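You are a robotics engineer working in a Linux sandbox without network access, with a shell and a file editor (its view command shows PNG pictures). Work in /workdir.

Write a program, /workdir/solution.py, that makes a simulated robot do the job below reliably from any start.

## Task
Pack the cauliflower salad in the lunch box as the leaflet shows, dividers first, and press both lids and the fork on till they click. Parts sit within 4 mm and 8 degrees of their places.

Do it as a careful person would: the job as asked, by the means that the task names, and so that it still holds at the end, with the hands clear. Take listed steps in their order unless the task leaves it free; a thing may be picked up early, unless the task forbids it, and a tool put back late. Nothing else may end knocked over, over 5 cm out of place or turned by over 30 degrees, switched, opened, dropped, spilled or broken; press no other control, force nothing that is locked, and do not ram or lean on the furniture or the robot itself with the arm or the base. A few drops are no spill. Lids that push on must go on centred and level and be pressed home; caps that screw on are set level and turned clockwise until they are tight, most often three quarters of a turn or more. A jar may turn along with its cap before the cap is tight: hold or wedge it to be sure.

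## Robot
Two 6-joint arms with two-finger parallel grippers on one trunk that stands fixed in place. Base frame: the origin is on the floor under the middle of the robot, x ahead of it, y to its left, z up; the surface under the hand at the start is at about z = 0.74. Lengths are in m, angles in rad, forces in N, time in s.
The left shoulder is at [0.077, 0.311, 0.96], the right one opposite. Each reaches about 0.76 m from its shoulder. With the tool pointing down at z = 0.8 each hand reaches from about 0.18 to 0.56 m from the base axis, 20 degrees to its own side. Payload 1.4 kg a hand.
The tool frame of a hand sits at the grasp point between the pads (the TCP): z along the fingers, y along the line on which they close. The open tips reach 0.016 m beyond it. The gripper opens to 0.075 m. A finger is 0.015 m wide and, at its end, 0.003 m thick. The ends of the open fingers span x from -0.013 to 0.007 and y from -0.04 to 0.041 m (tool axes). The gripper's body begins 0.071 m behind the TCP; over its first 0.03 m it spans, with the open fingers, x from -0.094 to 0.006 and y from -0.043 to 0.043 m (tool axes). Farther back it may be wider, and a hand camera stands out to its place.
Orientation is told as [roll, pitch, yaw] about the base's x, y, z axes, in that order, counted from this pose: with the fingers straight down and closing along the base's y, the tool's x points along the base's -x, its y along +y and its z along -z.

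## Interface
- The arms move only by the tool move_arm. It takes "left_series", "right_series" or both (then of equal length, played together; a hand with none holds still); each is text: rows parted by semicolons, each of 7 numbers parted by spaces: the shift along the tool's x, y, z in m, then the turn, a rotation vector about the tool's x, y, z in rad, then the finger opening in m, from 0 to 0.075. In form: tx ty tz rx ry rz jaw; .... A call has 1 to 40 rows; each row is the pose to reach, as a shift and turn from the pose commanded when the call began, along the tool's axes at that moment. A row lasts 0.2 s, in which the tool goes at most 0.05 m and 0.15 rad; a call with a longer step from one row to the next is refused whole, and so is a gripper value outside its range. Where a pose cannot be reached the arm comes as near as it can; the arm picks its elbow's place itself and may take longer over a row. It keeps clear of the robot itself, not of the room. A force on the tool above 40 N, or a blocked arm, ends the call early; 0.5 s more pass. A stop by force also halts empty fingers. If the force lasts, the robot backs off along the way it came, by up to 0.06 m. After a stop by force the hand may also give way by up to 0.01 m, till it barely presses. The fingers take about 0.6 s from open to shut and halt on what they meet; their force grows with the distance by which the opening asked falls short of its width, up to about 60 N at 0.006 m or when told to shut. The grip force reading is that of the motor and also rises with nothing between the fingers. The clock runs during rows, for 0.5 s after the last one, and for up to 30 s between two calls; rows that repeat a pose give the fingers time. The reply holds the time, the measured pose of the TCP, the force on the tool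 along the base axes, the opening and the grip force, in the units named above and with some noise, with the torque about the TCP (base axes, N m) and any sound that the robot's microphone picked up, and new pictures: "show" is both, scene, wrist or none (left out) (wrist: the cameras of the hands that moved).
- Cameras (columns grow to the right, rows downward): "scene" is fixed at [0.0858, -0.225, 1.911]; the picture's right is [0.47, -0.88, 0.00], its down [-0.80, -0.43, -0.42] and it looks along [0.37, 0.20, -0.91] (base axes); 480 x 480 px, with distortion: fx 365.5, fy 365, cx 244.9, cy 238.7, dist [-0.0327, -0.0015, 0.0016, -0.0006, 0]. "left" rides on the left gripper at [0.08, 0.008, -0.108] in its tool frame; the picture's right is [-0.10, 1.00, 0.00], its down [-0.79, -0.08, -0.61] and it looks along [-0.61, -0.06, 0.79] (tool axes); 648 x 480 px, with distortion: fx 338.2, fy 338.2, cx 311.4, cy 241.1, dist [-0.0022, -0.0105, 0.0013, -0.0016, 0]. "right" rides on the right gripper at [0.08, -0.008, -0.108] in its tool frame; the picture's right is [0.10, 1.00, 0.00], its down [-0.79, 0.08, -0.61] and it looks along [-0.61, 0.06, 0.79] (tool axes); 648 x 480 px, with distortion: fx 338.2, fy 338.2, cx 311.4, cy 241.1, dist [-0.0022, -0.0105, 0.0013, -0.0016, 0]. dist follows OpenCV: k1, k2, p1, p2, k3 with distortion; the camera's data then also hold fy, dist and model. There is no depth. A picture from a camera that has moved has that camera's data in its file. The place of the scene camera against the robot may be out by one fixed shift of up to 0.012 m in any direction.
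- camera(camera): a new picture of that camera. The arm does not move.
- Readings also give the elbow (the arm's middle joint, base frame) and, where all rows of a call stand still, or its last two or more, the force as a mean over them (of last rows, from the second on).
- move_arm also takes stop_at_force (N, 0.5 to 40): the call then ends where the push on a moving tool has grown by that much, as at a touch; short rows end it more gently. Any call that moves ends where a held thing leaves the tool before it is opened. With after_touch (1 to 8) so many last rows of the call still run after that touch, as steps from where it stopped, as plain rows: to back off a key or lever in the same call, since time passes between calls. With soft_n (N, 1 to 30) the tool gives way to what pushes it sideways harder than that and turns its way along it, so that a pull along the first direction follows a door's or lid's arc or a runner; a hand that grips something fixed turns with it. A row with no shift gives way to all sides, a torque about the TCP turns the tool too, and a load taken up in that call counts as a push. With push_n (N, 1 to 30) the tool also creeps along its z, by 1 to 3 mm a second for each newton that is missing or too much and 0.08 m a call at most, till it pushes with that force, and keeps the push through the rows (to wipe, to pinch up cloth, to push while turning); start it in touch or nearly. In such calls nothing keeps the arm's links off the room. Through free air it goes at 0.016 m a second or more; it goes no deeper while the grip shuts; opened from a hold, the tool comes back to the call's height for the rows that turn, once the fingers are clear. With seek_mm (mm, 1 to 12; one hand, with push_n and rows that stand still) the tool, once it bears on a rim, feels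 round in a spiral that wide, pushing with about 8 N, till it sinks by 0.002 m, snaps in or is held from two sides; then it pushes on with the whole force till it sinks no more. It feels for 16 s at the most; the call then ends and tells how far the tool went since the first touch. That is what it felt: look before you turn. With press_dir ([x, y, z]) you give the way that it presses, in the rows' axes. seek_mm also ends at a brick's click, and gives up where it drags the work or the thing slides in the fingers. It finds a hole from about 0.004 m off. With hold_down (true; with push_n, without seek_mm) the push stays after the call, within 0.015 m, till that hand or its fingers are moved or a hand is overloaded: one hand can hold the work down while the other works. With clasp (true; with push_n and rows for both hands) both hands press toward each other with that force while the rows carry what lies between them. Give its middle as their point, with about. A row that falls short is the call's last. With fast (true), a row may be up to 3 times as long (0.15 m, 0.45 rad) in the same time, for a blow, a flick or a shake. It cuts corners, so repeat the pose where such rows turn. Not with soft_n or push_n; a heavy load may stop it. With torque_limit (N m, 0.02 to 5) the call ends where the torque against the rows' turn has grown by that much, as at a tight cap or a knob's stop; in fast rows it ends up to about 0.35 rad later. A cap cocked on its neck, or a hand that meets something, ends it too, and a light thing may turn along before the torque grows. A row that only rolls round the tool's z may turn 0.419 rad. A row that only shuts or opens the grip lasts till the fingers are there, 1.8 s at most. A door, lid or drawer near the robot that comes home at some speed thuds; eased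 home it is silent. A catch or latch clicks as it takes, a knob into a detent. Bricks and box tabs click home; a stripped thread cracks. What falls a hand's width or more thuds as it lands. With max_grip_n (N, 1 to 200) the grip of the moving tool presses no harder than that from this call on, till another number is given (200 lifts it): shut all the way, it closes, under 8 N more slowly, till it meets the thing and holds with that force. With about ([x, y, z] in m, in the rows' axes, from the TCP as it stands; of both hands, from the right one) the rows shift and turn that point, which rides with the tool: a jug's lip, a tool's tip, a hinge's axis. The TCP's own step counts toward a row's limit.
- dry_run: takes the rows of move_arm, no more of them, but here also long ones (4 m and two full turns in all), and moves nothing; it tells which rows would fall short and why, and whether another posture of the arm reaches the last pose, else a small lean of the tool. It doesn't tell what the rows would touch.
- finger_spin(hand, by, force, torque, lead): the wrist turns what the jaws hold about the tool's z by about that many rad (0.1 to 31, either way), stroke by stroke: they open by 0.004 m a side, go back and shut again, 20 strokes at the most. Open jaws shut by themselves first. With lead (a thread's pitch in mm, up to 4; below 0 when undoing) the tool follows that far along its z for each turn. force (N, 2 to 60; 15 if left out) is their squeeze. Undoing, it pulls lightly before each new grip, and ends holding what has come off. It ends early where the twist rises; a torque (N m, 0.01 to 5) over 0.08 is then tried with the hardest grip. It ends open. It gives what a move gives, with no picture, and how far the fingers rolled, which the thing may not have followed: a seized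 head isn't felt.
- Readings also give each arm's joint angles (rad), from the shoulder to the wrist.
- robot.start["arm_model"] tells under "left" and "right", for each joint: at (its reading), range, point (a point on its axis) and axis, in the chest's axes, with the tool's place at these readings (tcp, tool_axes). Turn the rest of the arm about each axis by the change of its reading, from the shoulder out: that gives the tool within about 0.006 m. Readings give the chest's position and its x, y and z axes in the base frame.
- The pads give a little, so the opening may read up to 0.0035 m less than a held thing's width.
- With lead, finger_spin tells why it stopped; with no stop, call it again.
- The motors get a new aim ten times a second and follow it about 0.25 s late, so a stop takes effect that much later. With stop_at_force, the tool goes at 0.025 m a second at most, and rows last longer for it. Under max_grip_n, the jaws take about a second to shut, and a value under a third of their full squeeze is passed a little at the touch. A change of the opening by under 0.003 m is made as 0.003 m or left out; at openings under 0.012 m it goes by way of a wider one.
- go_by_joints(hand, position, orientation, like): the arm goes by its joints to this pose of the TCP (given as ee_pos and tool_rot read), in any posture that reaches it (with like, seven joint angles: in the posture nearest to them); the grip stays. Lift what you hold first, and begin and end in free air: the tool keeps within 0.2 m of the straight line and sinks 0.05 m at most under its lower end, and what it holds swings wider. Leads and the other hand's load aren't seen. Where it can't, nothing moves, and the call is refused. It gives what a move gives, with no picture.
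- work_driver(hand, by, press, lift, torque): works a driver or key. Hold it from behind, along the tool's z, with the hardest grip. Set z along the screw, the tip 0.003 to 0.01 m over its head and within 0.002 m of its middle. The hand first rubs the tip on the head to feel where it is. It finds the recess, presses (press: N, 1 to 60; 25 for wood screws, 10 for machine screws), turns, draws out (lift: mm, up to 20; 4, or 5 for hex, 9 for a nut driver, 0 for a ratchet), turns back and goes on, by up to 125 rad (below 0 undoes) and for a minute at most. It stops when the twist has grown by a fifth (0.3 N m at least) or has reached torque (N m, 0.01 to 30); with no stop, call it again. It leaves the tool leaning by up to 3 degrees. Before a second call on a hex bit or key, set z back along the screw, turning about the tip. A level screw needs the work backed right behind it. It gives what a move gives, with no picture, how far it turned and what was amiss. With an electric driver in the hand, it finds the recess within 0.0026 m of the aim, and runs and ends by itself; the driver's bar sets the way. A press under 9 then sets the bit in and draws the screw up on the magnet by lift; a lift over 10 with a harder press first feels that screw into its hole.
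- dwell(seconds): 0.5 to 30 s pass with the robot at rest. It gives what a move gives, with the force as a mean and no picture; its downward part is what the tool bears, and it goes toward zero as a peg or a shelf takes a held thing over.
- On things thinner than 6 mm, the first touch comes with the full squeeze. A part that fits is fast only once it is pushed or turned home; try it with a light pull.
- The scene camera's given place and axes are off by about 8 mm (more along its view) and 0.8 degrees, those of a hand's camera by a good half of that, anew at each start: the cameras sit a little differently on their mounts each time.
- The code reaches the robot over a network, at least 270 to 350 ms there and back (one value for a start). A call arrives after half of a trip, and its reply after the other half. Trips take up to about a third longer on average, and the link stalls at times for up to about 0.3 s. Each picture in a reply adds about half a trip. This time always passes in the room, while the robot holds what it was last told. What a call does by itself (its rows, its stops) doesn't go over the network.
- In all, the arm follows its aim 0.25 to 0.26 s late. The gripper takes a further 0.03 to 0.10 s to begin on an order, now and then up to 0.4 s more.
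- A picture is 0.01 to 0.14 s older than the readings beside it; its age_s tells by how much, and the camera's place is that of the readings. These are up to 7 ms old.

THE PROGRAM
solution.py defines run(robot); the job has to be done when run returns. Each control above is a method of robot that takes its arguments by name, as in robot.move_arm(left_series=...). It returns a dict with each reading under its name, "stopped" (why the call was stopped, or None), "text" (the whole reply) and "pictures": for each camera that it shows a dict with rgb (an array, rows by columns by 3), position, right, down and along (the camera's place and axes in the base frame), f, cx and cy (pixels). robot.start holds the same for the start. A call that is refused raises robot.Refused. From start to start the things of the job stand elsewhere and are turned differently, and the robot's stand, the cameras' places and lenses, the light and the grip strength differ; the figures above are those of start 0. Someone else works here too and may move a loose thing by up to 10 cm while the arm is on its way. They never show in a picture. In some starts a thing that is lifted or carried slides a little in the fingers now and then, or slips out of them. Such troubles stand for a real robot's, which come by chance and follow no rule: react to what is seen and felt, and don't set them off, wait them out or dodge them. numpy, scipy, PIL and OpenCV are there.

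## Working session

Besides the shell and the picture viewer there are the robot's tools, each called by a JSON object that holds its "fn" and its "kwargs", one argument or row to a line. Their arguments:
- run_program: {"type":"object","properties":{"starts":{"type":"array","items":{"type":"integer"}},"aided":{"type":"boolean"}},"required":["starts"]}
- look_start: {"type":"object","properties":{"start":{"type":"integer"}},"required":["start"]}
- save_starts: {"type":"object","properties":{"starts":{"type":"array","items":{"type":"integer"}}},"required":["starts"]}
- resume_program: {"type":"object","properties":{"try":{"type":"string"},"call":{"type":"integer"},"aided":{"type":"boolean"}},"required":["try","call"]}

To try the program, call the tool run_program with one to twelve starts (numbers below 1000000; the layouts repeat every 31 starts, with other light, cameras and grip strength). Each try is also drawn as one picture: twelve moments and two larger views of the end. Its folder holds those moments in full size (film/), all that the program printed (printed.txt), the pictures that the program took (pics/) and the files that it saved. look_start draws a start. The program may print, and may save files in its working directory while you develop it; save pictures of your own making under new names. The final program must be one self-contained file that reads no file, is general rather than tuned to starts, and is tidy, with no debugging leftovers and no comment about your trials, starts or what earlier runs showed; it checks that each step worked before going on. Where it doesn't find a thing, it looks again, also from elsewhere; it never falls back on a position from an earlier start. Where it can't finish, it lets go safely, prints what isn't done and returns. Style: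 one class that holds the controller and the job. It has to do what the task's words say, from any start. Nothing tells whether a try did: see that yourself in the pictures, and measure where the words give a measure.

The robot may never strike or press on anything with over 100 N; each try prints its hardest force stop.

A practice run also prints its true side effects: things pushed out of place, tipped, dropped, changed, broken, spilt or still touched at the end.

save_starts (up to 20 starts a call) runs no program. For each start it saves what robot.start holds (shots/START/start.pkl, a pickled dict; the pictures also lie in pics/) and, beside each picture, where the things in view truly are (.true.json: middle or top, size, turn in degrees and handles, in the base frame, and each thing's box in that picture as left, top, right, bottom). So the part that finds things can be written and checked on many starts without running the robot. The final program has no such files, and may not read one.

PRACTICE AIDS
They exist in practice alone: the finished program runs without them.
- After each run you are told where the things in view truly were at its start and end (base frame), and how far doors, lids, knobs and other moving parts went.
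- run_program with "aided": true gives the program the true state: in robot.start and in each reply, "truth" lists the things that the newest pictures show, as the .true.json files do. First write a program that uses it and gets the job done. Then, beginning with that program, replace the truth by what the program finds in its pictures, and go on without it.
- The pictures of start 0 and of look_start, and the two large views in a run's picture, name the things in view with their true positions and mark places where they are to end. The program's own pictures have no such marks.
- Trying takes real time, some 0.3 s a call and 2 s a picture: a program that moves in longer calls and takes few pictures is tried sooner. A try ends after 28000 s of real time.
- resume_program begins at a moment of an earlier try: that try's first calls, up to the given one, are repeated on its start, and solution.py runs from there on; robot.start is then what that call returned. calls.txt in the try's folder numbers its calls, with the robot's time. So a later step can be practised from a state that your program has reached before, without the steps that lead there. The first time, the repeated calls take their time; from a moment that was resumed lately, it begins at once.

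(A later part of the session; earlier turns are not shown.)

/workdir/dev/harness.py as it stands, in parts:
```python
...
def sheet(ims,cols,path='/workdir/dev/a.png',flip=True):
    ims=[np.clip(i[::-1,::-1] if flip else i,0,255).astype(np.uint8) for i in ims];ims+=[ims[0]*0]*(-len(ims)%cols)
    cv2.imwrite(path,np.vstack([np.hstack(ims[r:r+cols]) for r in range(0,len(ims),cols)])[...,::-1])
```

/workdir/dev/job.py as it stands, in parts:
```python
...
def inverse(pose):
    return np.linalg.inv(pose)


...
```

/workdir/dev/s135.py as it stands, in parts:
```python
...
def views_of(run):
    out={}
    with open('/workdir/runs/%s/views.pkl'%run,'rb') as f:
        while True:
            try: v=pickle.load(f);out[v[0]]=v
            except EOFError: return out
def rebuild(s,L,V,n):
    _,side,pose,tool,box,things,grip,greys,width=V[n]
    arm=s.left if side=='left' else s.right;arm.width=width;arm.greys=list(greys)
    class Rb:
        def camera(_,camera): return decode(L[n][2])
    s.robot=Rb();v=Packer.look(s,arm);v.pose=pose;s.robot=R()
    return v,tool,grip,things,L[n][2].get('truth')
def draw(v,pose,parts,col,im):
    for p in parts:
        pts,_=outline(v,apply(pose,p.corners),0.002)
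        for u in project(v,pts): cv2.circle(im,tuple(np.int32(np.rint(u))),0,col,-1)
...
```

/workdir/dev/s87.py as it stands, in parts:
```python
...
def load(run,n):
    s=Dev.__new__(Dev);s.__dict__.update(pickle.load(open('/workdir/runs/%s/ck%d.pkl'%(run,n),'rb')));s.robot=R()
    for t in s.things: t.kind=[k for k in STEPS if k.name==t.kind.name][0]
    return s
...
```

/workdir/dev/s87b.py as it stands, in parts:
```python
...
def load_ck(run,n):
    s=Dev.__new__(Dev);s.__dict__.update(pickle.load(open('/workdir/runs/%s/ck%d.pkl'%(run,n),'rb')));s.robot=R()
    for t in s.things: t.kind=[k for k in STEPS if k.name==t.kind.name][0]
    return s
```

```bash
cd /workdir/dev; cat src/c_things.py
```

```text
# ---------------------------------------------------------------------------------- the things

def ring(radius, z, x=0.0, y=0.0):
    around = np.linspace(0, 2 * np.pi, 40, endpoint=False)
    return np.c_[x + radius * np.cos(around), y + radius * np.sin(around), z + 0 * around]


def rounded(size, corner, z, inset=0.0):
    """A level rectangle with rounded corners."""
    arcs = ring(corner - inset, z)
    arcs[:, :2] += np.sign(arcs[:, :2] + 1e-9) * (np.array(size[:2]) / 2 - corner)
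    return arcs


def lathe(*profile):
    """Corners of a round body from pairs of radius and height in mm."""
    return np.vstack([ring(radius / 1000, z / 1000) for radius, z in profile])


def prism(*layers):
    """Corners of a body that is mirrored in y, from lists of x, half width and z in mm."""
    return np.vstack([grid(xs, [-half, half], zs) for xs, half, zs in layers]) / 1000


def cylinder(diameter, height, foot=0.0):
    return solid(shift(z=foot), (diameter, diameter, height), diameter / 2)


def face(name, height, x, y=None):
    """The patch of colour by which a thing is first found: a disc, or a strip if it has two sizes."""
    return Record(colour=name, height=height, size=(x, y or x), corner=0.0 if y else x / 2)


BOX_SIZE = (0.162, 0.236, 0.05)
BOX_WALL = 0.003
BOX_FLOOR = 0.004
BOX_SHELL = part(np.vstack([rounded(BOX_SIZE, 0.0074, z, inset) for z, inset in
                            ((0.001, 0.0025), (0.003, 0.001), (0.048, 0), (0.0493, 0.0005), (0.05, 0.0018))]),
                 "teal", 0.005, above=0.006)
BOX_WALLS = [solid(shift(x=s * (BOX_SIZE[0] - BOX_WALL) / 2), (BOX_WALL, *BOX_SIZE[1:])) for s in (1, -1)] + \
            [solid(shift(y=s * (BOX_SIZE[1] - BOX_WALL) / 2), (BOX_SIZE[0], BOX_WALL, BOX_SIZE[2])) for s in (1, -1)]
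FAR_RING, NEAR_RING = (0.0386, -0.0811), (-0.0391, -0.0811)
BOX_RINGS = [part(np.vstack([ring(0.0244, z, *middle) for z in (0.005, 0.0117)]),
                  "not teal", 0.005, above=0.011, behind=BOX_WALLS)
             for middle in (FAR_RING, NEAR_RING)]
BOX_SOCKETS = [solid(shift(*middle), (0.0488, 0.0488, 0.0117), 0.0244) for middle in (FAR_RING, NEAR_RING)]
SLOTS = (0.01125, -0.04575)
BOX_RIBS = [solid(shift(x, y), (0.006, 0.009, 0.044)) for x in (0.075, -0.075) for y in SLOTS]
GATE = 0.043        # a divider this far above its place is between the box's rim and the tops of the ribs
PLATE = prism(([-77.5, 77.5], 1.5, [2, 42]), ([-75.5, 75.5], 0.9, [0, 44]))
PLATE_BODY = solid(np.eye(4), (0.155, 0.003, 0.044))
FILLED_SLOTS = [part(PLATE + (0, y, BOX_FLOOR), "white", 0.005, above=0.007, weight=0.35, behind=BOX_WALLS + BOX_RIBS)
                for y in SLOTS]

# The workstation, from the middle of its cutting board.
BOARD = solid(np.eye(4), (0.232, 0.232, 0.008))
BOARD_TOP = part(prism(([-116, 116], 116, [7.5])), "white", 0.005)
BOARD_FACE = face("white", 0.008, 0.21, 0.21)
TABLE_LOW, TABLE_HIGH = np.array([-0.256, -0.9]), np.array([0.142, 0.224])
LEAFLET = solid(frame(about(1, 0.17), (0.054, -0.338, 0)) @ shift(x=0.05), (0.1, 0.428, 0.305))
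WALL = solid(shift(0.199, 0, -0.1), (0.1, 3.0, 1.5))
ROBOT_BODY = [solid(shift(0.045, 0, 0.77), (0.26, 0.86, 0.092)), solid(shift(0.01, 0, 0.86), (0.2, 0.76, 1.0))]

PAD = np.array([-0.0015, 0.0, 0.008])       # where the fingers bear on a thing, in the tool frame
LEANS = np.arange(-0.39, 0.92, 0.13)
ROUND = np.arange(24) * np.pi / 12


def rolled(height, *angles):
    """Poses of a thing of this height that is rolled about its middle."""
    return shift(z=height / 2) @ frame(about(0, np.array(angles, float))) @ shift(z=-height / 2)


def toppled(tilt, height, middle):
    """Poses of a round thing that has fallen over; a point on its axis, at middle, then lies at this height."""
    return frame(about(2, ROUND[::3]) @ about(1, tilt), height * UP) @ shift(z=-middle)


def holds(height, headings=(0.0,), leans=LEANS, rolls=(0.0,), offsets=(0.0,), sides=rolled(0, 0)):
    """Ways to grip a thing from these sides, as poses of the tool in the thing's frame, and their cost.
    Fingers that lean far aim a little short and low."""
    along, heading, lean, roll = grid(offsets, headings, leans, rolls).T
    rot = attitude(heading, lean, roll)
    aim = np.c_[along - 0.004 * ramp(lean, 0.65, 0.9), 0 * along, height - 0.009 * ramp(lean, 1.15, 1.55)]
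    return Record(poses=(sides[:, None] @ frame(rot, aim - rot @ PAD)).reshape(-1, 4, 4),
                  cost=np.tile(np.abs(roll) + 20 * np.abs(along - offsets[0]), len(sides)))


def slack(radius, rolls=(0.0,), pitches=(0.0,), drops=(0.0,)):
    """Poses from which a flat-bottomed thing comes down on its place when it is let go, and their cost."""
    roll, pitch, drop = grid(rolls, pitches, drops).T
    edge = frame(pos=radius * unit(np.c_[pitch, -roll, 0 * roll]))
    tilt = frame(about(1, pitch) @ about(0, roll))
    return Record(poses=frame(pos=np.outer(drop, UP)) @ edge @ tilt @ inverse(edge),
                  cost=4 * np.hypot(roll, pitch) + 10 * (np.hypot(roll, pitch) > 1) + 90 * drop)


def either(first, second):
    return Record(poses=np.vstack([first.poses, second.poses]), cost=np.r_[first.cost, second.cost])


NO_SLACK = slack(0)
# Poses of the shut fingers for a push, from the top of a thing.
PUSHES = holds(-0.003, np.radians(range(0, 360, 5)), np.arange(-0.39, 0.92, 0.04)).poses


def kind(name, parts, bodies, places, **more):
    """What the program knows of one kind of thing.

    parts, held_parts: its outline, standing and in the fingers
    bodies, screens: the solids that keep the hand off, and that hide what is behind it
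    places: x, y, z and yaw in the box's frame
    free: whether it stands at its place with nothing to guide or hold it
    spills: whether it has to be kept level
    face, inside: its first sign in the pictures, and points with the colour that they show
    turns: the yaws at which it looks the same
    falls: the poses in which it may lie when it has fallen over
    width, squeeze, holds, fallen_holds: how it is gripped
    shoves: how far the fingers may move it as they take it in the box
    slacks, table_slack: how it may be let go at each place, and on the table
    rest: how far above its place it is let go
    descent: the heights above that through which it sinks, from the one at which it is lined up
    nudges: the shifts with which it is offered, one for each try
    press: the opening and the point at which it is pressed home
    """
    outer = np.vstack([piece.corners for piece in parts])
    edges = outer[::3]
    if len(outer) <= 60:
        edges = np.vstack([np.linspace(a, b, 6) for a in outer[::2] for b in outer[1::3]])
    usual = dict(held_parts=parts, screens=bodies, free=False, spills=False, turns=ROUND, falls=(), fallen_holds=None,
                 shoves=(0.0,), slacks=[NO_SLACK] * len(places), table_slack=NO_SLACK, rest=0.0, descent=(0.012, 0),
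                 nudges=np.zeros((2, 2)), press=None)
    return Record(name=name, parts=parts, bodies=bodies, places=[level(*place) for place in places], edges=edges,
                  height=outer[:, 2].max(), **{**usual, **more})


FORK_HANDLE, FORK_HEAD = solid(shift(x=-0.0205), (0.1, 0.014, 0.012)), solid(shift(x=0.051), (0.04, 0.022, 0.003))
LID_CLIP = solid(shift(z=0.012), (0.025, 0.06, 0.017))
LID_FRAME = [solid(shift(x=s * 0.082), (0.014, 0.252, 0.012)) for s in (1, -1)] + \
            [solid(shift(y=s * 0.119), (0.178, 0.014, 0.012)) for s in (1, -1)]
RACK = solid(shift(z=-0.005), (0.09, 0.05, 0.018))

DIVIDER = kind(
    "divider",
    [part(PLATE, "white", 0.004, above=0.016, weight=0.4)],
    [PLATE_BODY], [(0, y, BOX_FLOOR) for y in SLOTS],
    held_parts=[part(PLATE, "white", 0.004, weight=0.4)] +
               [part(prism(([x], 0.8, [z])), "white", 0.0008, behind=[PLATE_BODY])
                for x, z in grid((-77.5, 77.5), (2, 42))],
    face=face("white", 0.042, 0.14, 0.004), inside=[spot(prism((range(-70, 71, 10), 0, [25, 35])), "white")],
    width=0.003, squeeze=60, holds=holds(0.032, offsets=(-0.014, -0.028, -0.042)), turns=(0, np.pi),
    descent=(0.057, 0.015, 0), nudges=np.array([(0, 0), (-1, -0.7), (-1, 0.7)]) / 1000)
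FLORET = kind(
    "floret",
    [part(lathe((16.8, 17), (18.8, 19.3), (19.5, 23), (18.4, 26.2), (11, 32), (7, 33.3)),
          "cream", weight=0.15, rough=0.001)],
    [cylinder(0.04, 0.028)], [(x, y, BOX_FLOOR) for x in (0.051, -0.051, 0) for y in (0.08925, 0.03925)],
    face=face("cream", 0.024, 0.028),
    inside=[spot(lathe((6, 24), (12, 22)), "cream"),
            spot(lathe((7, 2), (8, 6)), "stalk", -0.4, 0.6, behind=[cylinder(0.038, 0.011, foot=0.015)])],
    width=0.04, squeeze=5, holds=holds(0.022, rolls=(0, -0.1, 0.1, -0.2, 0.2, -0.45, 0.45)),
    fallen_holds=holds(0.022, (np.pi / 2,), (0.0,), (0, -0.2, 0.2, -0.45, 0.45),
                       sides=rolled(0.044, *np.linspace(-2, 2, 31))),
    slacks=[slack(0.01, drops=(0, 0.005))] * 6, shoves=(0, 0.002, 0.004, 0.006, 0.009),
    table_slack=slack(0.01, rolls=(0, 1.1, -1.1)),
    free=True, rest=0.0015, falls=toppled(1.13, 0.0195, 0.02))
CUCUMBER = kind(
    "cucumber chunk",
    [part(lathe((20.3, 24)), "pale green", weight=0.25),
     part(lathe((20.3, 0.5), (20.3, 24)), "cucumber", 0.004, weight=0.15)],
    [cylinder(0.041, 0.024)], [(x, -0.0172, BOX_FLOOR) for x in (0.051, -0.051, 0)],
    face=face("cucumber", 0.024, 0.028),
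    inside=[spot(lathe((14, 24)), "pale green", 0.05, 0.3, behind=[cylinder(0.042, 0.026)]),
            spot(lathe((20, 8), (20, 16)), "dark green", 0.05, 0.3, behind=[cylinder(0.042, 0.024)])],
    width=0.041, squeeze=6, holds=holds(0.022, leans=np.arange(-0.39, 1.6, 0.065)),
    slacks=[slack(0.02, rolls, drops=(0, 0.006, 0.012, 0.018)) for rolls in [(0, -0.1, 0.1, -0.19, 0.19)] * 2 + [(0,)]],
    table_slack=slack(0.02, pitches=(0, 0.2, 0.4, 0.6, 0.8)),
    free=True, rest=0.0015, falls=toppled(np.pi / 2, 0.0205, 0.0144))
CORN_CUP = kind(
    "corn cup",
    [part(lathe((19.4, 0.5), (26.8, 37.5), (26.3, 38.5)), "yellow", weight=0.25)],
    [cylinder(0.053, 0.038)], [(*NEAR_RING, BOX_FLOOR)],
    face=face("yellow", 0.034, 0.04), inside=[spot(lathe((8, 34), (18, 34)), "yellow")],
    width=0.053, squeeze=6, holds=holds(0.037), spills=True)
POT = kind(
    "dressing pot",
    [part(lathe((20, 0.5), (22.4, 20), (22.4, 36.5)), "pot", above=0.012, weight=0.25)],
    [cylinder(0.045, 0.037)], [(*FAR_RING, BOX_FLOOR)],
    face=face("pale green", 0.035, 0.028),
    inside=[spot(lathe((12, 35)), "pale green", 0.05, 0.3), spot(lathe((22, 25)), "pot")],
    width=0.045, squeeze=6, holds=holds(0.033), spills=True)
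POT_LID = kind(
    "dressing pot lid",
    [part(lathe((25.8, 0.3), (25.8, 11), (24.8, 12)), "green", weight=0.3)],
    [cylinder(0.052, 0.012)], [(*FAR_RING, 0.032)],
    face=face("green", 0.012, 0.04), inside=[spot(lathe((8, 12), (20, 12)), "green")],
    width=0.052, squeeze=8, holds=holds(0.0135, leans=np.arange(-0.39, 1.35, 0.13), sides=rolled(0.012, 0, np.pi)),
    table_slack=slack(0.026, pitches=(0, 0.2, -0.2, 0.4, -0.4, 1.15, -1.15), drops=(0, 0.025, 0.035, 0.045)),
    descent=(0.013, 0), press=(0.0, (0, 0, 0.012)),
    nudges=np.array([(0, 0), (2.5, 0), (-2.5, 0), (0, 2.5), (0, -2.5), (0, 0)]) / 1000)
BOX_LID = kind(
    "lunch box lid",
    [part(prism(([-85, 85], 122, [0.3, 11.5])), "teal", 0.005, weight=0.5),
     part(prism(([-12.5, 12.5], 30, [13, 26.5]), ([-11, 11], 30, [29])), "teal", weight=0.3)],
    [solid(np.eye(4), (0.17, 0.244, 0.012)), LID_CLIP], [(0, 0, 0.041)], screens=LID_FRAME + [LID_CLIP],
    face=face("teal", 0.022, 0.018, 0.05), inside=[spot(grid([-0.008, 0, 0.008], [-0.02, 0, 0.02], [0.025]), "teal")],
    width=0.06, squeeze=30, holds=holds(0.026), turns=(0, np.pi), rest=0.001, press=(OPEN, (0, 0, 0.012)))
FORK = kind(
    "fork",
    [part(prism(([-70.5, 29.5], 7, [0, 11.7])), "orange", weight=0.3, behind=[FORK_HEAD]),
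     part(prism(([29.5], 7, [0, 2.5]), ([41], 11.5, [0, 2.5]), ([70.5], 10.5, [0, 2])),
          "orange", weight=0.3, behind=[FORK_HANDLE])],
    [FORK_HANDLE, FORK_HEAD], [(0, -0.0057, 0.065, -np.pi / 2)],
    face=face("orange", 0.006, 0.13, 0.01), inside=[spot(prism((range(-65, 30, 6), 2, [8])), "orange")],
    falls=np.vstack([level(0, 0, 0, turn) @ rolled(0.0117, 0.45, -0.45, np.pi / 2, -np.pi / 2, np.pi)
                     for turn in (0, np.pi)]),
    width=0.014, squeeze=20, turns=(0,),
    holds=holds(0.0135, headings=(0, np.pi), offsets=(-0.055,), sides=rolled(0.0117, *ROUND[::6])),
    slacks=[slack(0.007, rolls=(0, -0.07, 0.07, -0.14, 0.14, -0.21, 0.21))],
    table_slack=either(slack(0.007, rolls=(0, 0.5, -0.5, 0.68, -0.68, np.pi), drops=(0, 0.004, 0.008, 0.012)),
                       slack((0.07, 0.007, 0), rolls=(0, 0.5, -0.5), pitches=(1.3,), drops=(0.006,))),
    rest=0.001, descent=(0.01, 0), nudges=np.zeros((4, 2)), press=(0.0, (-0.006, 0, 0.012)))

SHUT_BOX = [Record(**{**vars(piece), "corners": apply(BOX_LID.places[0], piece.corners)}) for piece in BOX_LID.parts]
STEPS = (DIVIDER, FLORET, CUCUMBER, CORN_CUP, POT, POT_LID, BOX_LID, FORK)


def middle_of(thing):
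    return apply(thing.pose, UP[None] * thing.kind.height / 2)[0]


def has_fallen(thing):
    return tilt_of(thing.pose) > 0.5


def top_of(thing):
    """The point over the middle of a thing's outline, at its greatest height."""
    points = apply(thing.pose, thing.kind.edges)
    return np.r_[points[:, :2].mean(0), points[:, 2].max()]
```

```bash
cd /workdir/dev; cat > s160.py <<'E'
from s135 import *
run='055_start226';L=load('/workdir/runs/'+run);V=views_of(run);s=load_ck(run,73);ims=[]
for n in (86,97,124,165):
    v,tool,grip,things,T=rebuild(s,L,V,n);im=np.ascontiguousarray(np.clip(v.image*1.0,0,255).astype(np.uint8))
    if grip is not None: draw(v,tool@inverse(grip),DIVIDER.parts,(255,0,0),im)
    ims.append(im)
sheet(ims,2)
E
OMP_NUM_THREADS=1 python s160.py; cat src/b_pics.py
```

```text
# ---------------------------------------------------------------------------------- pictures

def lens(view, points):
    """Pixels of points that are given in the camera's own frame."""
    x, y = np.moveaxis(points[..., :2] / np.maximum(points[..., 2:], 1e-3), -1, 0)
    k1, k2, p1, p2, k3 = view.dist
    r = np.minimum(x * x + y * y, 2.5)
    gain = 1 + r * (k1 + r * (k2 + r * k3))
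    bent = np.stack([x * gain + 2 * p1 * x * y + p2 * (r + 2 * x * x),
                     y * gain + 2 * p2 * x * y + p1 * (r + 2 * y * y)], -1)
    return bent * view.focal + view.centre


def project(view, points):
    return lens(view, (points - view.pose[:3, 3]) @ view.pose[:3, :3])


def rays(view, pixels):
    matrix = np.array([[view.focal[0], 0, view.centre[0]], [0, view.focal[1], view.centre[1]], [0, 0, 1]])
    flat = cv2.undistortPoints(np.array(pixels, float).reshape(-1, 1, 2), matrix, view.dist).reshape(-1, 2)
    return np.c_[flat, np.ones(len(flat))] @ view.pose[:3, :3].T


def on_height(view, pixels, z):
    """Where the pixels' lines of sight meet a level plane."""
    way = rays(view, pixels)
    return view.pose[:3, 3] + way * ((z - view.pose[2, 3]) / np.minimum(way[:, 2], -0.05))[:, None]


def in_view(view, point):
    """Whether the point is in the picture and not behind the gripper."""
    ahead = unit(point - view.pose[:3, 3]) @ view.pose[:3, 2] > 0.5
    return ahead and sample(view.gripper, project(view, point[None]), outside=1.0).item() < 0.5


def sample(image, pixels, outside=None):
    pixels = np.clip(pixels, -1e4, 1e4).astype(np.float32).reshape((len(pixels), -1, 2))
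    border = dict(borderMode=cv2.BORDER_REPLICATE) if outside is None else dict(borderValue=outside)
    return cv2.remap(image, pixels[..., 0], pixels[..., 1], cv2.INTER_LINEAR, **border)


def ramp(values, low, high):
    return np.clip((values - low) / (high - low), 0, 1).astype(np.float32)


def disc(radius):
    return cv2.getStructuringElement(cv2.MORPH_ELLIPSE, (2 * radius + 1, 2 * radius + 1))


def blobs(mask, least):
    """The pixels (column, row) of each connected patch of at least that area, the largest first."""
    count, labels, stats, _ = cv2.connectedComponentsWithStats(mask.astype(np.uint8))
    order = sorted(range(1, count), key=lambda i: -stats[i, cv2.CC_STAT_AREA])
    return [np.argwhere(labels == i)[:, ::-1] for i in order if stats[i, cv2.CC_STAT_AREA] >= least]


def band(values, a, b, c, d):
    return ramp(values, a, b) * ramp(values, d, c)


def colour(view, name):
    """How well each pixel matches a named colour, from 0 to 1."""
    if name not in view.colours:
        r, g, b = np.moveaxis(cv2.GaussianBlur(view.image, (0, 0), 0.7) + 6, -1, 0)
        view.colours[name] = COLOURS[name](np.log(r / g), np.log(b / g), g).astype(np.float16)
    return view.colours[name].astype(np.float32)


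# By the logarithms of red and of blue over green, and by brightness, in pictures that give the gripper this grey.
GRIPPER_GREY = 42.5
COLOURS = {
    "teal": lambda r, b, g: ramp(r - np.minimum(b + 0.1, 0), -0.13, -0.32),
    "not teal": lambda r, b, g: 1 - COLOURS["teal"](r, b, g),
    "white": lambda r, b, g: band(r, -0.45, -0.25, 0.08, 0.16) * ramp(b, -0.24, -0.14) * ramp(g, 55, 80),
    "cream": lambda r, b, g: band(r + 0.7 * b, -0.4, -0.22, -0.01, 0.03) * band(b, -0.26, -0.19, -0.05, -0.015)
                             * ramp(g, 50, 75),
    "pale green": lambda r, b, g: band(r, -0.33, -0.24, -0.03, 0.03) * band(b, -0.62, -0.52, -0.17, -0.09)
                                  * ramp(g, 65, 95),
    "stalk": lambda r, b, g: ramp(r + b, -0.11, -0.16) * band(b, -0.5, -0.4, -0.15, -0.11)
                             * band(r, -0.3, -0.2, 0.12, 0.17),
    "dark green": lambda r, b, g: band(r - 0.3 * b, -0.42, -0.3, 0.3, 0.4) * ramp(r + b, -0.1, -0.22) * ramp(g, 85, 60),
    "cucumber": lambda r, b, g: np.maximum(COLOURS["pale green"](r, b, g), COLOURS["dark green"](r, b, g)),
    "pot": lambda r, b, g: np.maximum(COLOURS["pale green"](r, b, g), COLOURS["white"](r, b, g)),
    "green": lambda r, b, g: ramp(r, 0.0, -0.2) * ramp(b, -0.45, -0.62) * ramp(g, 25, 40),
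    "yellow": lambda r, b, g: band(r, -0.2, -0.05, 0.4, 0.48) * ramp(b, -0.45, -0.7),
    "orange": lambda r, b, g: ramp(r, 0.27, 0.4) * ramp(b + 3 * r, -0.1, 0.2),
}


def cleared(view):
    """The view with the contrast restored that the box's hazy lid takes away."""
    image = np.clip(125 + 1.7 * (view.image - 125), 0, 255)
    return Record(**{**vars(view), "image": image, "colours": {}, "ceiling": 255})


def gripper_mask(view, mount, jaw):
    """Where the fingers and the gripper's body cover the picture."""
    cuts = finger(jaw, np.array([16.0, 3, -10, -19, -31, -50, -70]))
    pieces = [np.vstack(pair) * (1, side, 1) for pair in zip(cuts, cuts[1:]) for side in (1, -1)]
    pieces.append(np.vstack([grid([-94, 6], [-20, 20], [-62]), grid([-94, 6], [-42, 42], [-70, -86])]))
    mask = np.zeros(view.image.shape[:2], np.uint8)
    for corners in pieces:
        pixels = lens(view, apply(inverse(mount), corners / 1000))
        cv2.fillConvexPoly(mask, cv2.convexHull(np.int32(np.rint(pixels))), 1)
    return mask


def grey_of(pixels):
    """The mean colour of the gripper's pixels, without glints and stray background."""
    light = pixels.sum(1)
    return pixels[light < 1.5 * np.median(light)].mean(0)


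def fingertip_pixels(views):
    """The two fingertips: what stays dark while the background changes from picture to picture."""
    light = np.max([view.image.max(2) for view in views], 0).astype(np.float32)
    soft = cv2.GaussianBlur(light, (0, 0), 1)
    dark = soft < np.median(soft[440:, 250:400]) + 45
    pixels = blobs(cv2.morphologyEx(dark.astype(np.uint8), cv2.MORPH_OPEN, disc(2)), 1)[0]
    tips = []
    for half in (pixels[pixels[:, 0] < 310], pixels[pixels[:, 0] >= 310]):
        u, v = np.rint(half[half[:, 1] <= half[:, 1].min() + 1].mean(0)).astype(int)
        patch = cv2.resize(light[v - 9:v + 12, u - 12:u + 13], None, fx=8, fy=8, interpolation=cv2.INTER_CUBIC)
        rows, columns = np.nonzero(patch < (np.median(patch[:32]) + patch[120:].min()) / 2)
        top = np.sort(rows)[20]
        tips.append((np.array([columns[rows < top + 16].mean(), top]) + 0.5) / 8 - 0.5 + (u - 12, v - 9))
    return np.array(tips)


def find_edges(view, name, pixels, normals, width):
    """The best edge along each outward normal: how far off it is, its merit, and whether the place
    is in view and not lost in glare. An edge counts most where the named colour ends at it."""
    steps = np.arange(-width - 4, width + 4.01, 0.5)
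    strip = pixels[:, None] + steps[:, None] * normals[:, None]
    hidden = cv2.dilate(sample(view.gripper, strip, outside=1.0), np.ones((1, 11), np.uint8)) > 0
    kernel = np.float32([[1, 1, 1, 1, 1, 0, -1, -1, -1, -1, -1]]) / 5
    across = sample(view.image, strip)
    middle = len(steps) // 2
    shown = ~hidden[:, middle] & (across[:, middle - 4:middle + 5].min((1, 2)) < 0.96 * view.ceiling)
    change = cv2.filter2D(np.log(across + 25), -1, kernel)
    contrast = np.hypot(change.mean(2), 2.5 * np.ptp(change, axis=2))
    fall = cv2.filter2D(sample(colour(view, name), strip), -1, kernel)
    merit = ramp(contrast, 0.05, 0.2) * (0.4 + 0.6 * np.minimum(1.25 * fall, 1))
    merit[hidden] = merit[:, :8] = merit[:, -8:] = 0
    rank = merit * (1 - 0.3 * np.abs(steps) / steps[-1]) * (1 + 0.3 * np.sqrt(contrast))
    best, each = np.clip(rank.argmax(1), 8, len(steps) - 9), np.arange(len(pixels))
    across = across[each[:, None], best[:, None] + np.arange(-5, 6)]
    outer = across[:, -2:].mean(1, keepdims=True)
    jump = across[:, :2].mean(1, keepdims=True) - outer
    cover = np.clip(((across - outer) * jump).sum(-1) / ((jump ** 2).sum(-1) + 1e-6), 0, 1)
    return steps[best] + (cover.sum(1) - 5.5) / 2, merit[each, best], shown


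def outline(view, corners, spacing):
    """Evenly spaced points on the outline of a convex body, with the outward normals in the picture."""
    eye = view.pose[:3, 3]
    shadow = (corners[:, :2] - eye[:2]) / np.maximum(eye[2] - corners[:, 2:], 0.005)
    hull = corners[cv2.convexHull(np.float32(shadow), returnPoints=False).ravel()]
    sides = np.roll(hull, -1, 0) - hull
    run = np.r_[0, np.cumsum(length(sides))]
    along = np.arange(spacing / 2, run[-1], spacing)
    index = np.searchsorted(run, along) - 1
    points = hull[index] + unit(sides[index]) * (along - run[index])[:, None]
    tangent = unit(project(view, points + 1e-4 * unit(sides[index])) - project(view, points))
    return points, np.c_[-tangent[:, 1], tangent[:, 0]]


def part(corners, name, spacing=0.002, above=-1.0, weight=1.0, behind=(), rough=0.0):
    """A convex piece of a thing, its colour and how rough its outline is. That counts from a height
    on, and where it is not behind the solids that stand for other pieces."""
    return Record(corners=corners, colour=name, spacing=spacing, above=above, weight=weight, behind=behind, rough=rough)


def edge_marks(view, pose, piece, width, screens):
    """Points of a part's outline with the edges that the picture shows near them."""
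    points, normals = outline(view, apply(pose, piece.corners), piece.spacing)
    own, pixels, eye = apply(inverse(pose), points), project(view, points), view.pose[:3, 3]
    scale = max(width / 6, 0.5, piece.rough * view.focal[0] / length(pose[:3, 3] - eye))
    gaps, merit, shown = find_edges(view, piece.colour, pixels, normals, max(width, int(3 * scale)))
    wanted = own[:, 2] > piece.above
    free = wanted & ((points - eye) @ view.pose[:3, 2] > 0.03)
    for block in list(screens) + carried(pose, piece.behind):
        free &= ~blocked(eye, points, block)
    good = free & (merit > 0.25)
    return Record(view=view, own=own[good], normals=normals[good], edges=(pixels + gaps[:, None] * normals)[good],
                  merit=merit[good], weight=piece.weight, scale=np.full(good.sum(), scale),
                  wanted=wanted.sum(), visible=(free & (shown | good)).sum())


def fit(views, guess, parts, spread, widths, screens=(), axes=np.eye(3)):
    """Moves a pose till the outlines of its parts lie on the edges in the pictures.

    spread is the uncertainty of the guess along and about the axes, widths are the search widths in
    pixels, and screens are solids that may hide the thing. Also tells how much of the outline was
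    in view, as a part (seen) and in points (visible), and the share of that which was matched.
    """
    root = np.kron(np.eye(2), axes) / spread
    pose, prior = guess, root @ root.T
    for width in widths:
        marks = [edge_marks(view, pose, piece, width, screens) for view in views for piece in parts]
        visible = sum(mark.visible for mark in marks)
        seen = visible / max(sum(mark.wanted for mark in marks), 1)
        if sum(len(mark.own) for mark in marks) < 6:
            return Record(pose=guess, information=prior, share=0.0, seen=seen, visible=visible)
        merit = np.concatenate([mark.merit for mark in marks])
        trust = np.concatenate([mark.merit * mark.weight for mark in marks]) ** 2
        scale, firm = np.concatenate([mark.scale for mark in marks]), prior * (10 if width > 10 else 1)
        for _ in range(4):
            misses, rows = [], []
            for mark in marks:
                points = apply(pose, mark.own)
                along = (project(mark.view, points + np.eye(4, 3)[:, None] * 1e-5) - mark.edges) * mark.normals
                slope = (along[:3] - along[3]).sum(-1).T / 1e-5
                misses.append(along[3].sum(-1))
                rows.append(np.c_[slope, np.cross(points - pose[:3, 3], slope)])
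            misses, rows = np.concatenate(misses), np.vstack(rows)
            weights = trust / (scale ** 2 + misses ** 2)
            information = rows.T @ (rows * weights[:, None]) + firm
            pose = moved(pose, -np.linalg.solve(information, rows.T @ (weights * misses) + firm @ offset(pose, guess)))
    share = merit[np.abs(misses) < 2.5 * scale].sum() / visible
    return Record(pose=pose, information=information, share=share, seen=seen, visible=visible)


def spot(points, name, poor=0.1, good=0.5, behind=()):
    """Points within a thing, the colour that they show, and what share of it is poor or good."""
    return Record(points=points, colour=name, poor=poor, good=good, behind=behind)


def filling(views, pose, area, screens, lenient):
    """How well the pictures show the colour of a spot, from 0 to 1. If lenient, glare counts as hidden."""
    points = apply(pose, area.points)
    count = len(points) / 8
    total = count * (0.25 * area.poor + 0.75 * area.good)
    for view in views:
        pixels = project(view, points)
        free = sample(view.gripper, pixels, outside=1.0).ravel() < 0.5
        shown, light = sample(colour(view, area.colour), pixels).ravel(), sample(view.image, pixels)[:, 0]
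        if lenient:
            free &= (shown > 0.5) | (light.min(1) < 0.85 * view.ceiling) & (light.max(1) < 0.97 * view.ceiling)
        for block in list(screens) + carried(pose, area.behind):
            free &= ~blocked(view.pose[:3, 3], points, block)
        total, count = total + shown[free].sum(), count + free.sum()
    return float(ramp(total / count, area.poor, area.good))


def hollow(views, pose):
    """Whether the pot's lid shows its open side at the top of this pose. The wall inside its rim is
    then much darker than the rim."""
    shades = [1.0]
    for view in views:
        rim, wall = (project(view, apply(pose, ring(radius, 0.012))) for radius in (0.024, 0.0205))
        free = sample(view.gripper, rim, outside=1.0) + sample(view.gripper, wall, outside=1.0) == 0
        free &= sample(colour(view, "green"), rim) > 0.5
        shades += list(sample(view.image, wall)[free, 1] / sample(view.image, rim)[free, 1])
    return np.percentile(shades, 20) < 0.75


def box_guesses(view):
    """Rough poses of the box from the largest filled patches of its colour. Such a patch may be cut
    off at any side, and the camera's pitch may be well off."""
    filled = cv2.morphologyEx((colour(view, "teal") > 0.5).astype(np.uint8), cv2.MORPH_CLOSE, disc(3))
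    for pixels in blobs(cv2.morphologyEx(filled, cv2.MORPH_OPEN, disc(4)), 3000)[:2]:
        for share in ((0.5, 0.5), (0, 0), (0, 1), (1, 0), (1, 1)):
            for pitch in (0, -0.06, 0.06, -0.12, 0.12):
                pitched = Record(**{**vars(view), "pose": view.pose @ frame(about(0, pitch))})
                points = on_height(pitched, pixels[::7], TABLE + 0.03)
                yaw = (np.radians(cv2.minAreaRect(np.float32(points[:, :2]))[2]) + np.pi / 4) % (np.pi / 2) - np.pi / 4
                own = (points @ about(2, yaw))[:, :2]
                spare = np.minimum(np.ptp(own, axis=0) - BOX_SIZE[:2] - 0.02, 0)
                middle = (own.min(0) + own.max(0)) / 2 + spare * (np.array(share) - 0.5)
                yield view.pose @ inverse(pitched.pose) @ level(0, 0, TABLE, yaw) @ shift(*middle)


def evidence(views, name, xs, ys, height):
    """A map of a level plane: how well the views agree that each cell has this colour."""
    cells, total, weights = grid(xs, ys, [TABLE + height]), 0, 0
    for view in views:
        way = cells - view.pose[:3, 3]
        pixels = project(view, cells).reshape(len(xs), len(ys), 2)
        weight = ((unit(way) @ view.pose[:3, 2] > 0.5) / np.maximum(length(way), 0.25) ** 3).reshape(pixels.shape[:2])
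        weight *= 1 - sample(view.gripper, pixels, outside=1.0)
        total, weights = total + weight * sample(colour(view, name), pixels), weights + weight
    return np.float32(total / (weights + 2))


def patches(views, face, low, high, count, lift=0.0):
    """The poses, within these bounds and so far above the table, at which a coloured face stands
    out most from its surround."""
    cell = 0.002
    rim = int(max(face.size) / 2 / cell) + 12
    steps = np.arange(-rim, rim + 1) * cell
    xs, ys = (np.arange(a + steps[0], b + steps[-1], cell) for a, b in zip(low, high))
    seen = evidence(views, face.colour, xs, ys, face.height + lift)
    xs, ys, scores = xs[rim:-rim], ys[rim:-rim], []
    yaws = np.arange(0, np.pi, 0.05) if face.size[0] != face.size[1] else [0.0]
    for yaw in yaws:
        shape = solid(level(0, 0, -0.5, yaw), (*face.size, 1), face.corner)
        gap = distance(grid(steps, steps, [0]), shape).reshape(len(steps), -1)
        inside, around = gap < 0, (gap > 0.012) & (gap < 0.022)
        kernel = np.float32(inside / inside.sum() - 0.8 * around / around.sum())
        scores.append(cv2.filter2D(seen, -1, kernel)[rim:-rim, rim:-rim])
    score, turn, poses = np.max(scores, 0), np.argmax(scores, 0), []
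    while len(poses) < count and score.max() > 0.2:
        i, j = np.unravel_index(score.argmax(), score.shape)
        poses.append(level(xs[i], ys[j], TABLE + lift, yaws[turn[i, j]]))
        shape = solid(raised(poses[-1], -0.5), (*face.size, 1), face.corner)
        score[distance(grid(xs, ys, [TABLE]), shape).reshape(score.shape) < 0.016] = 0
    return poses
```

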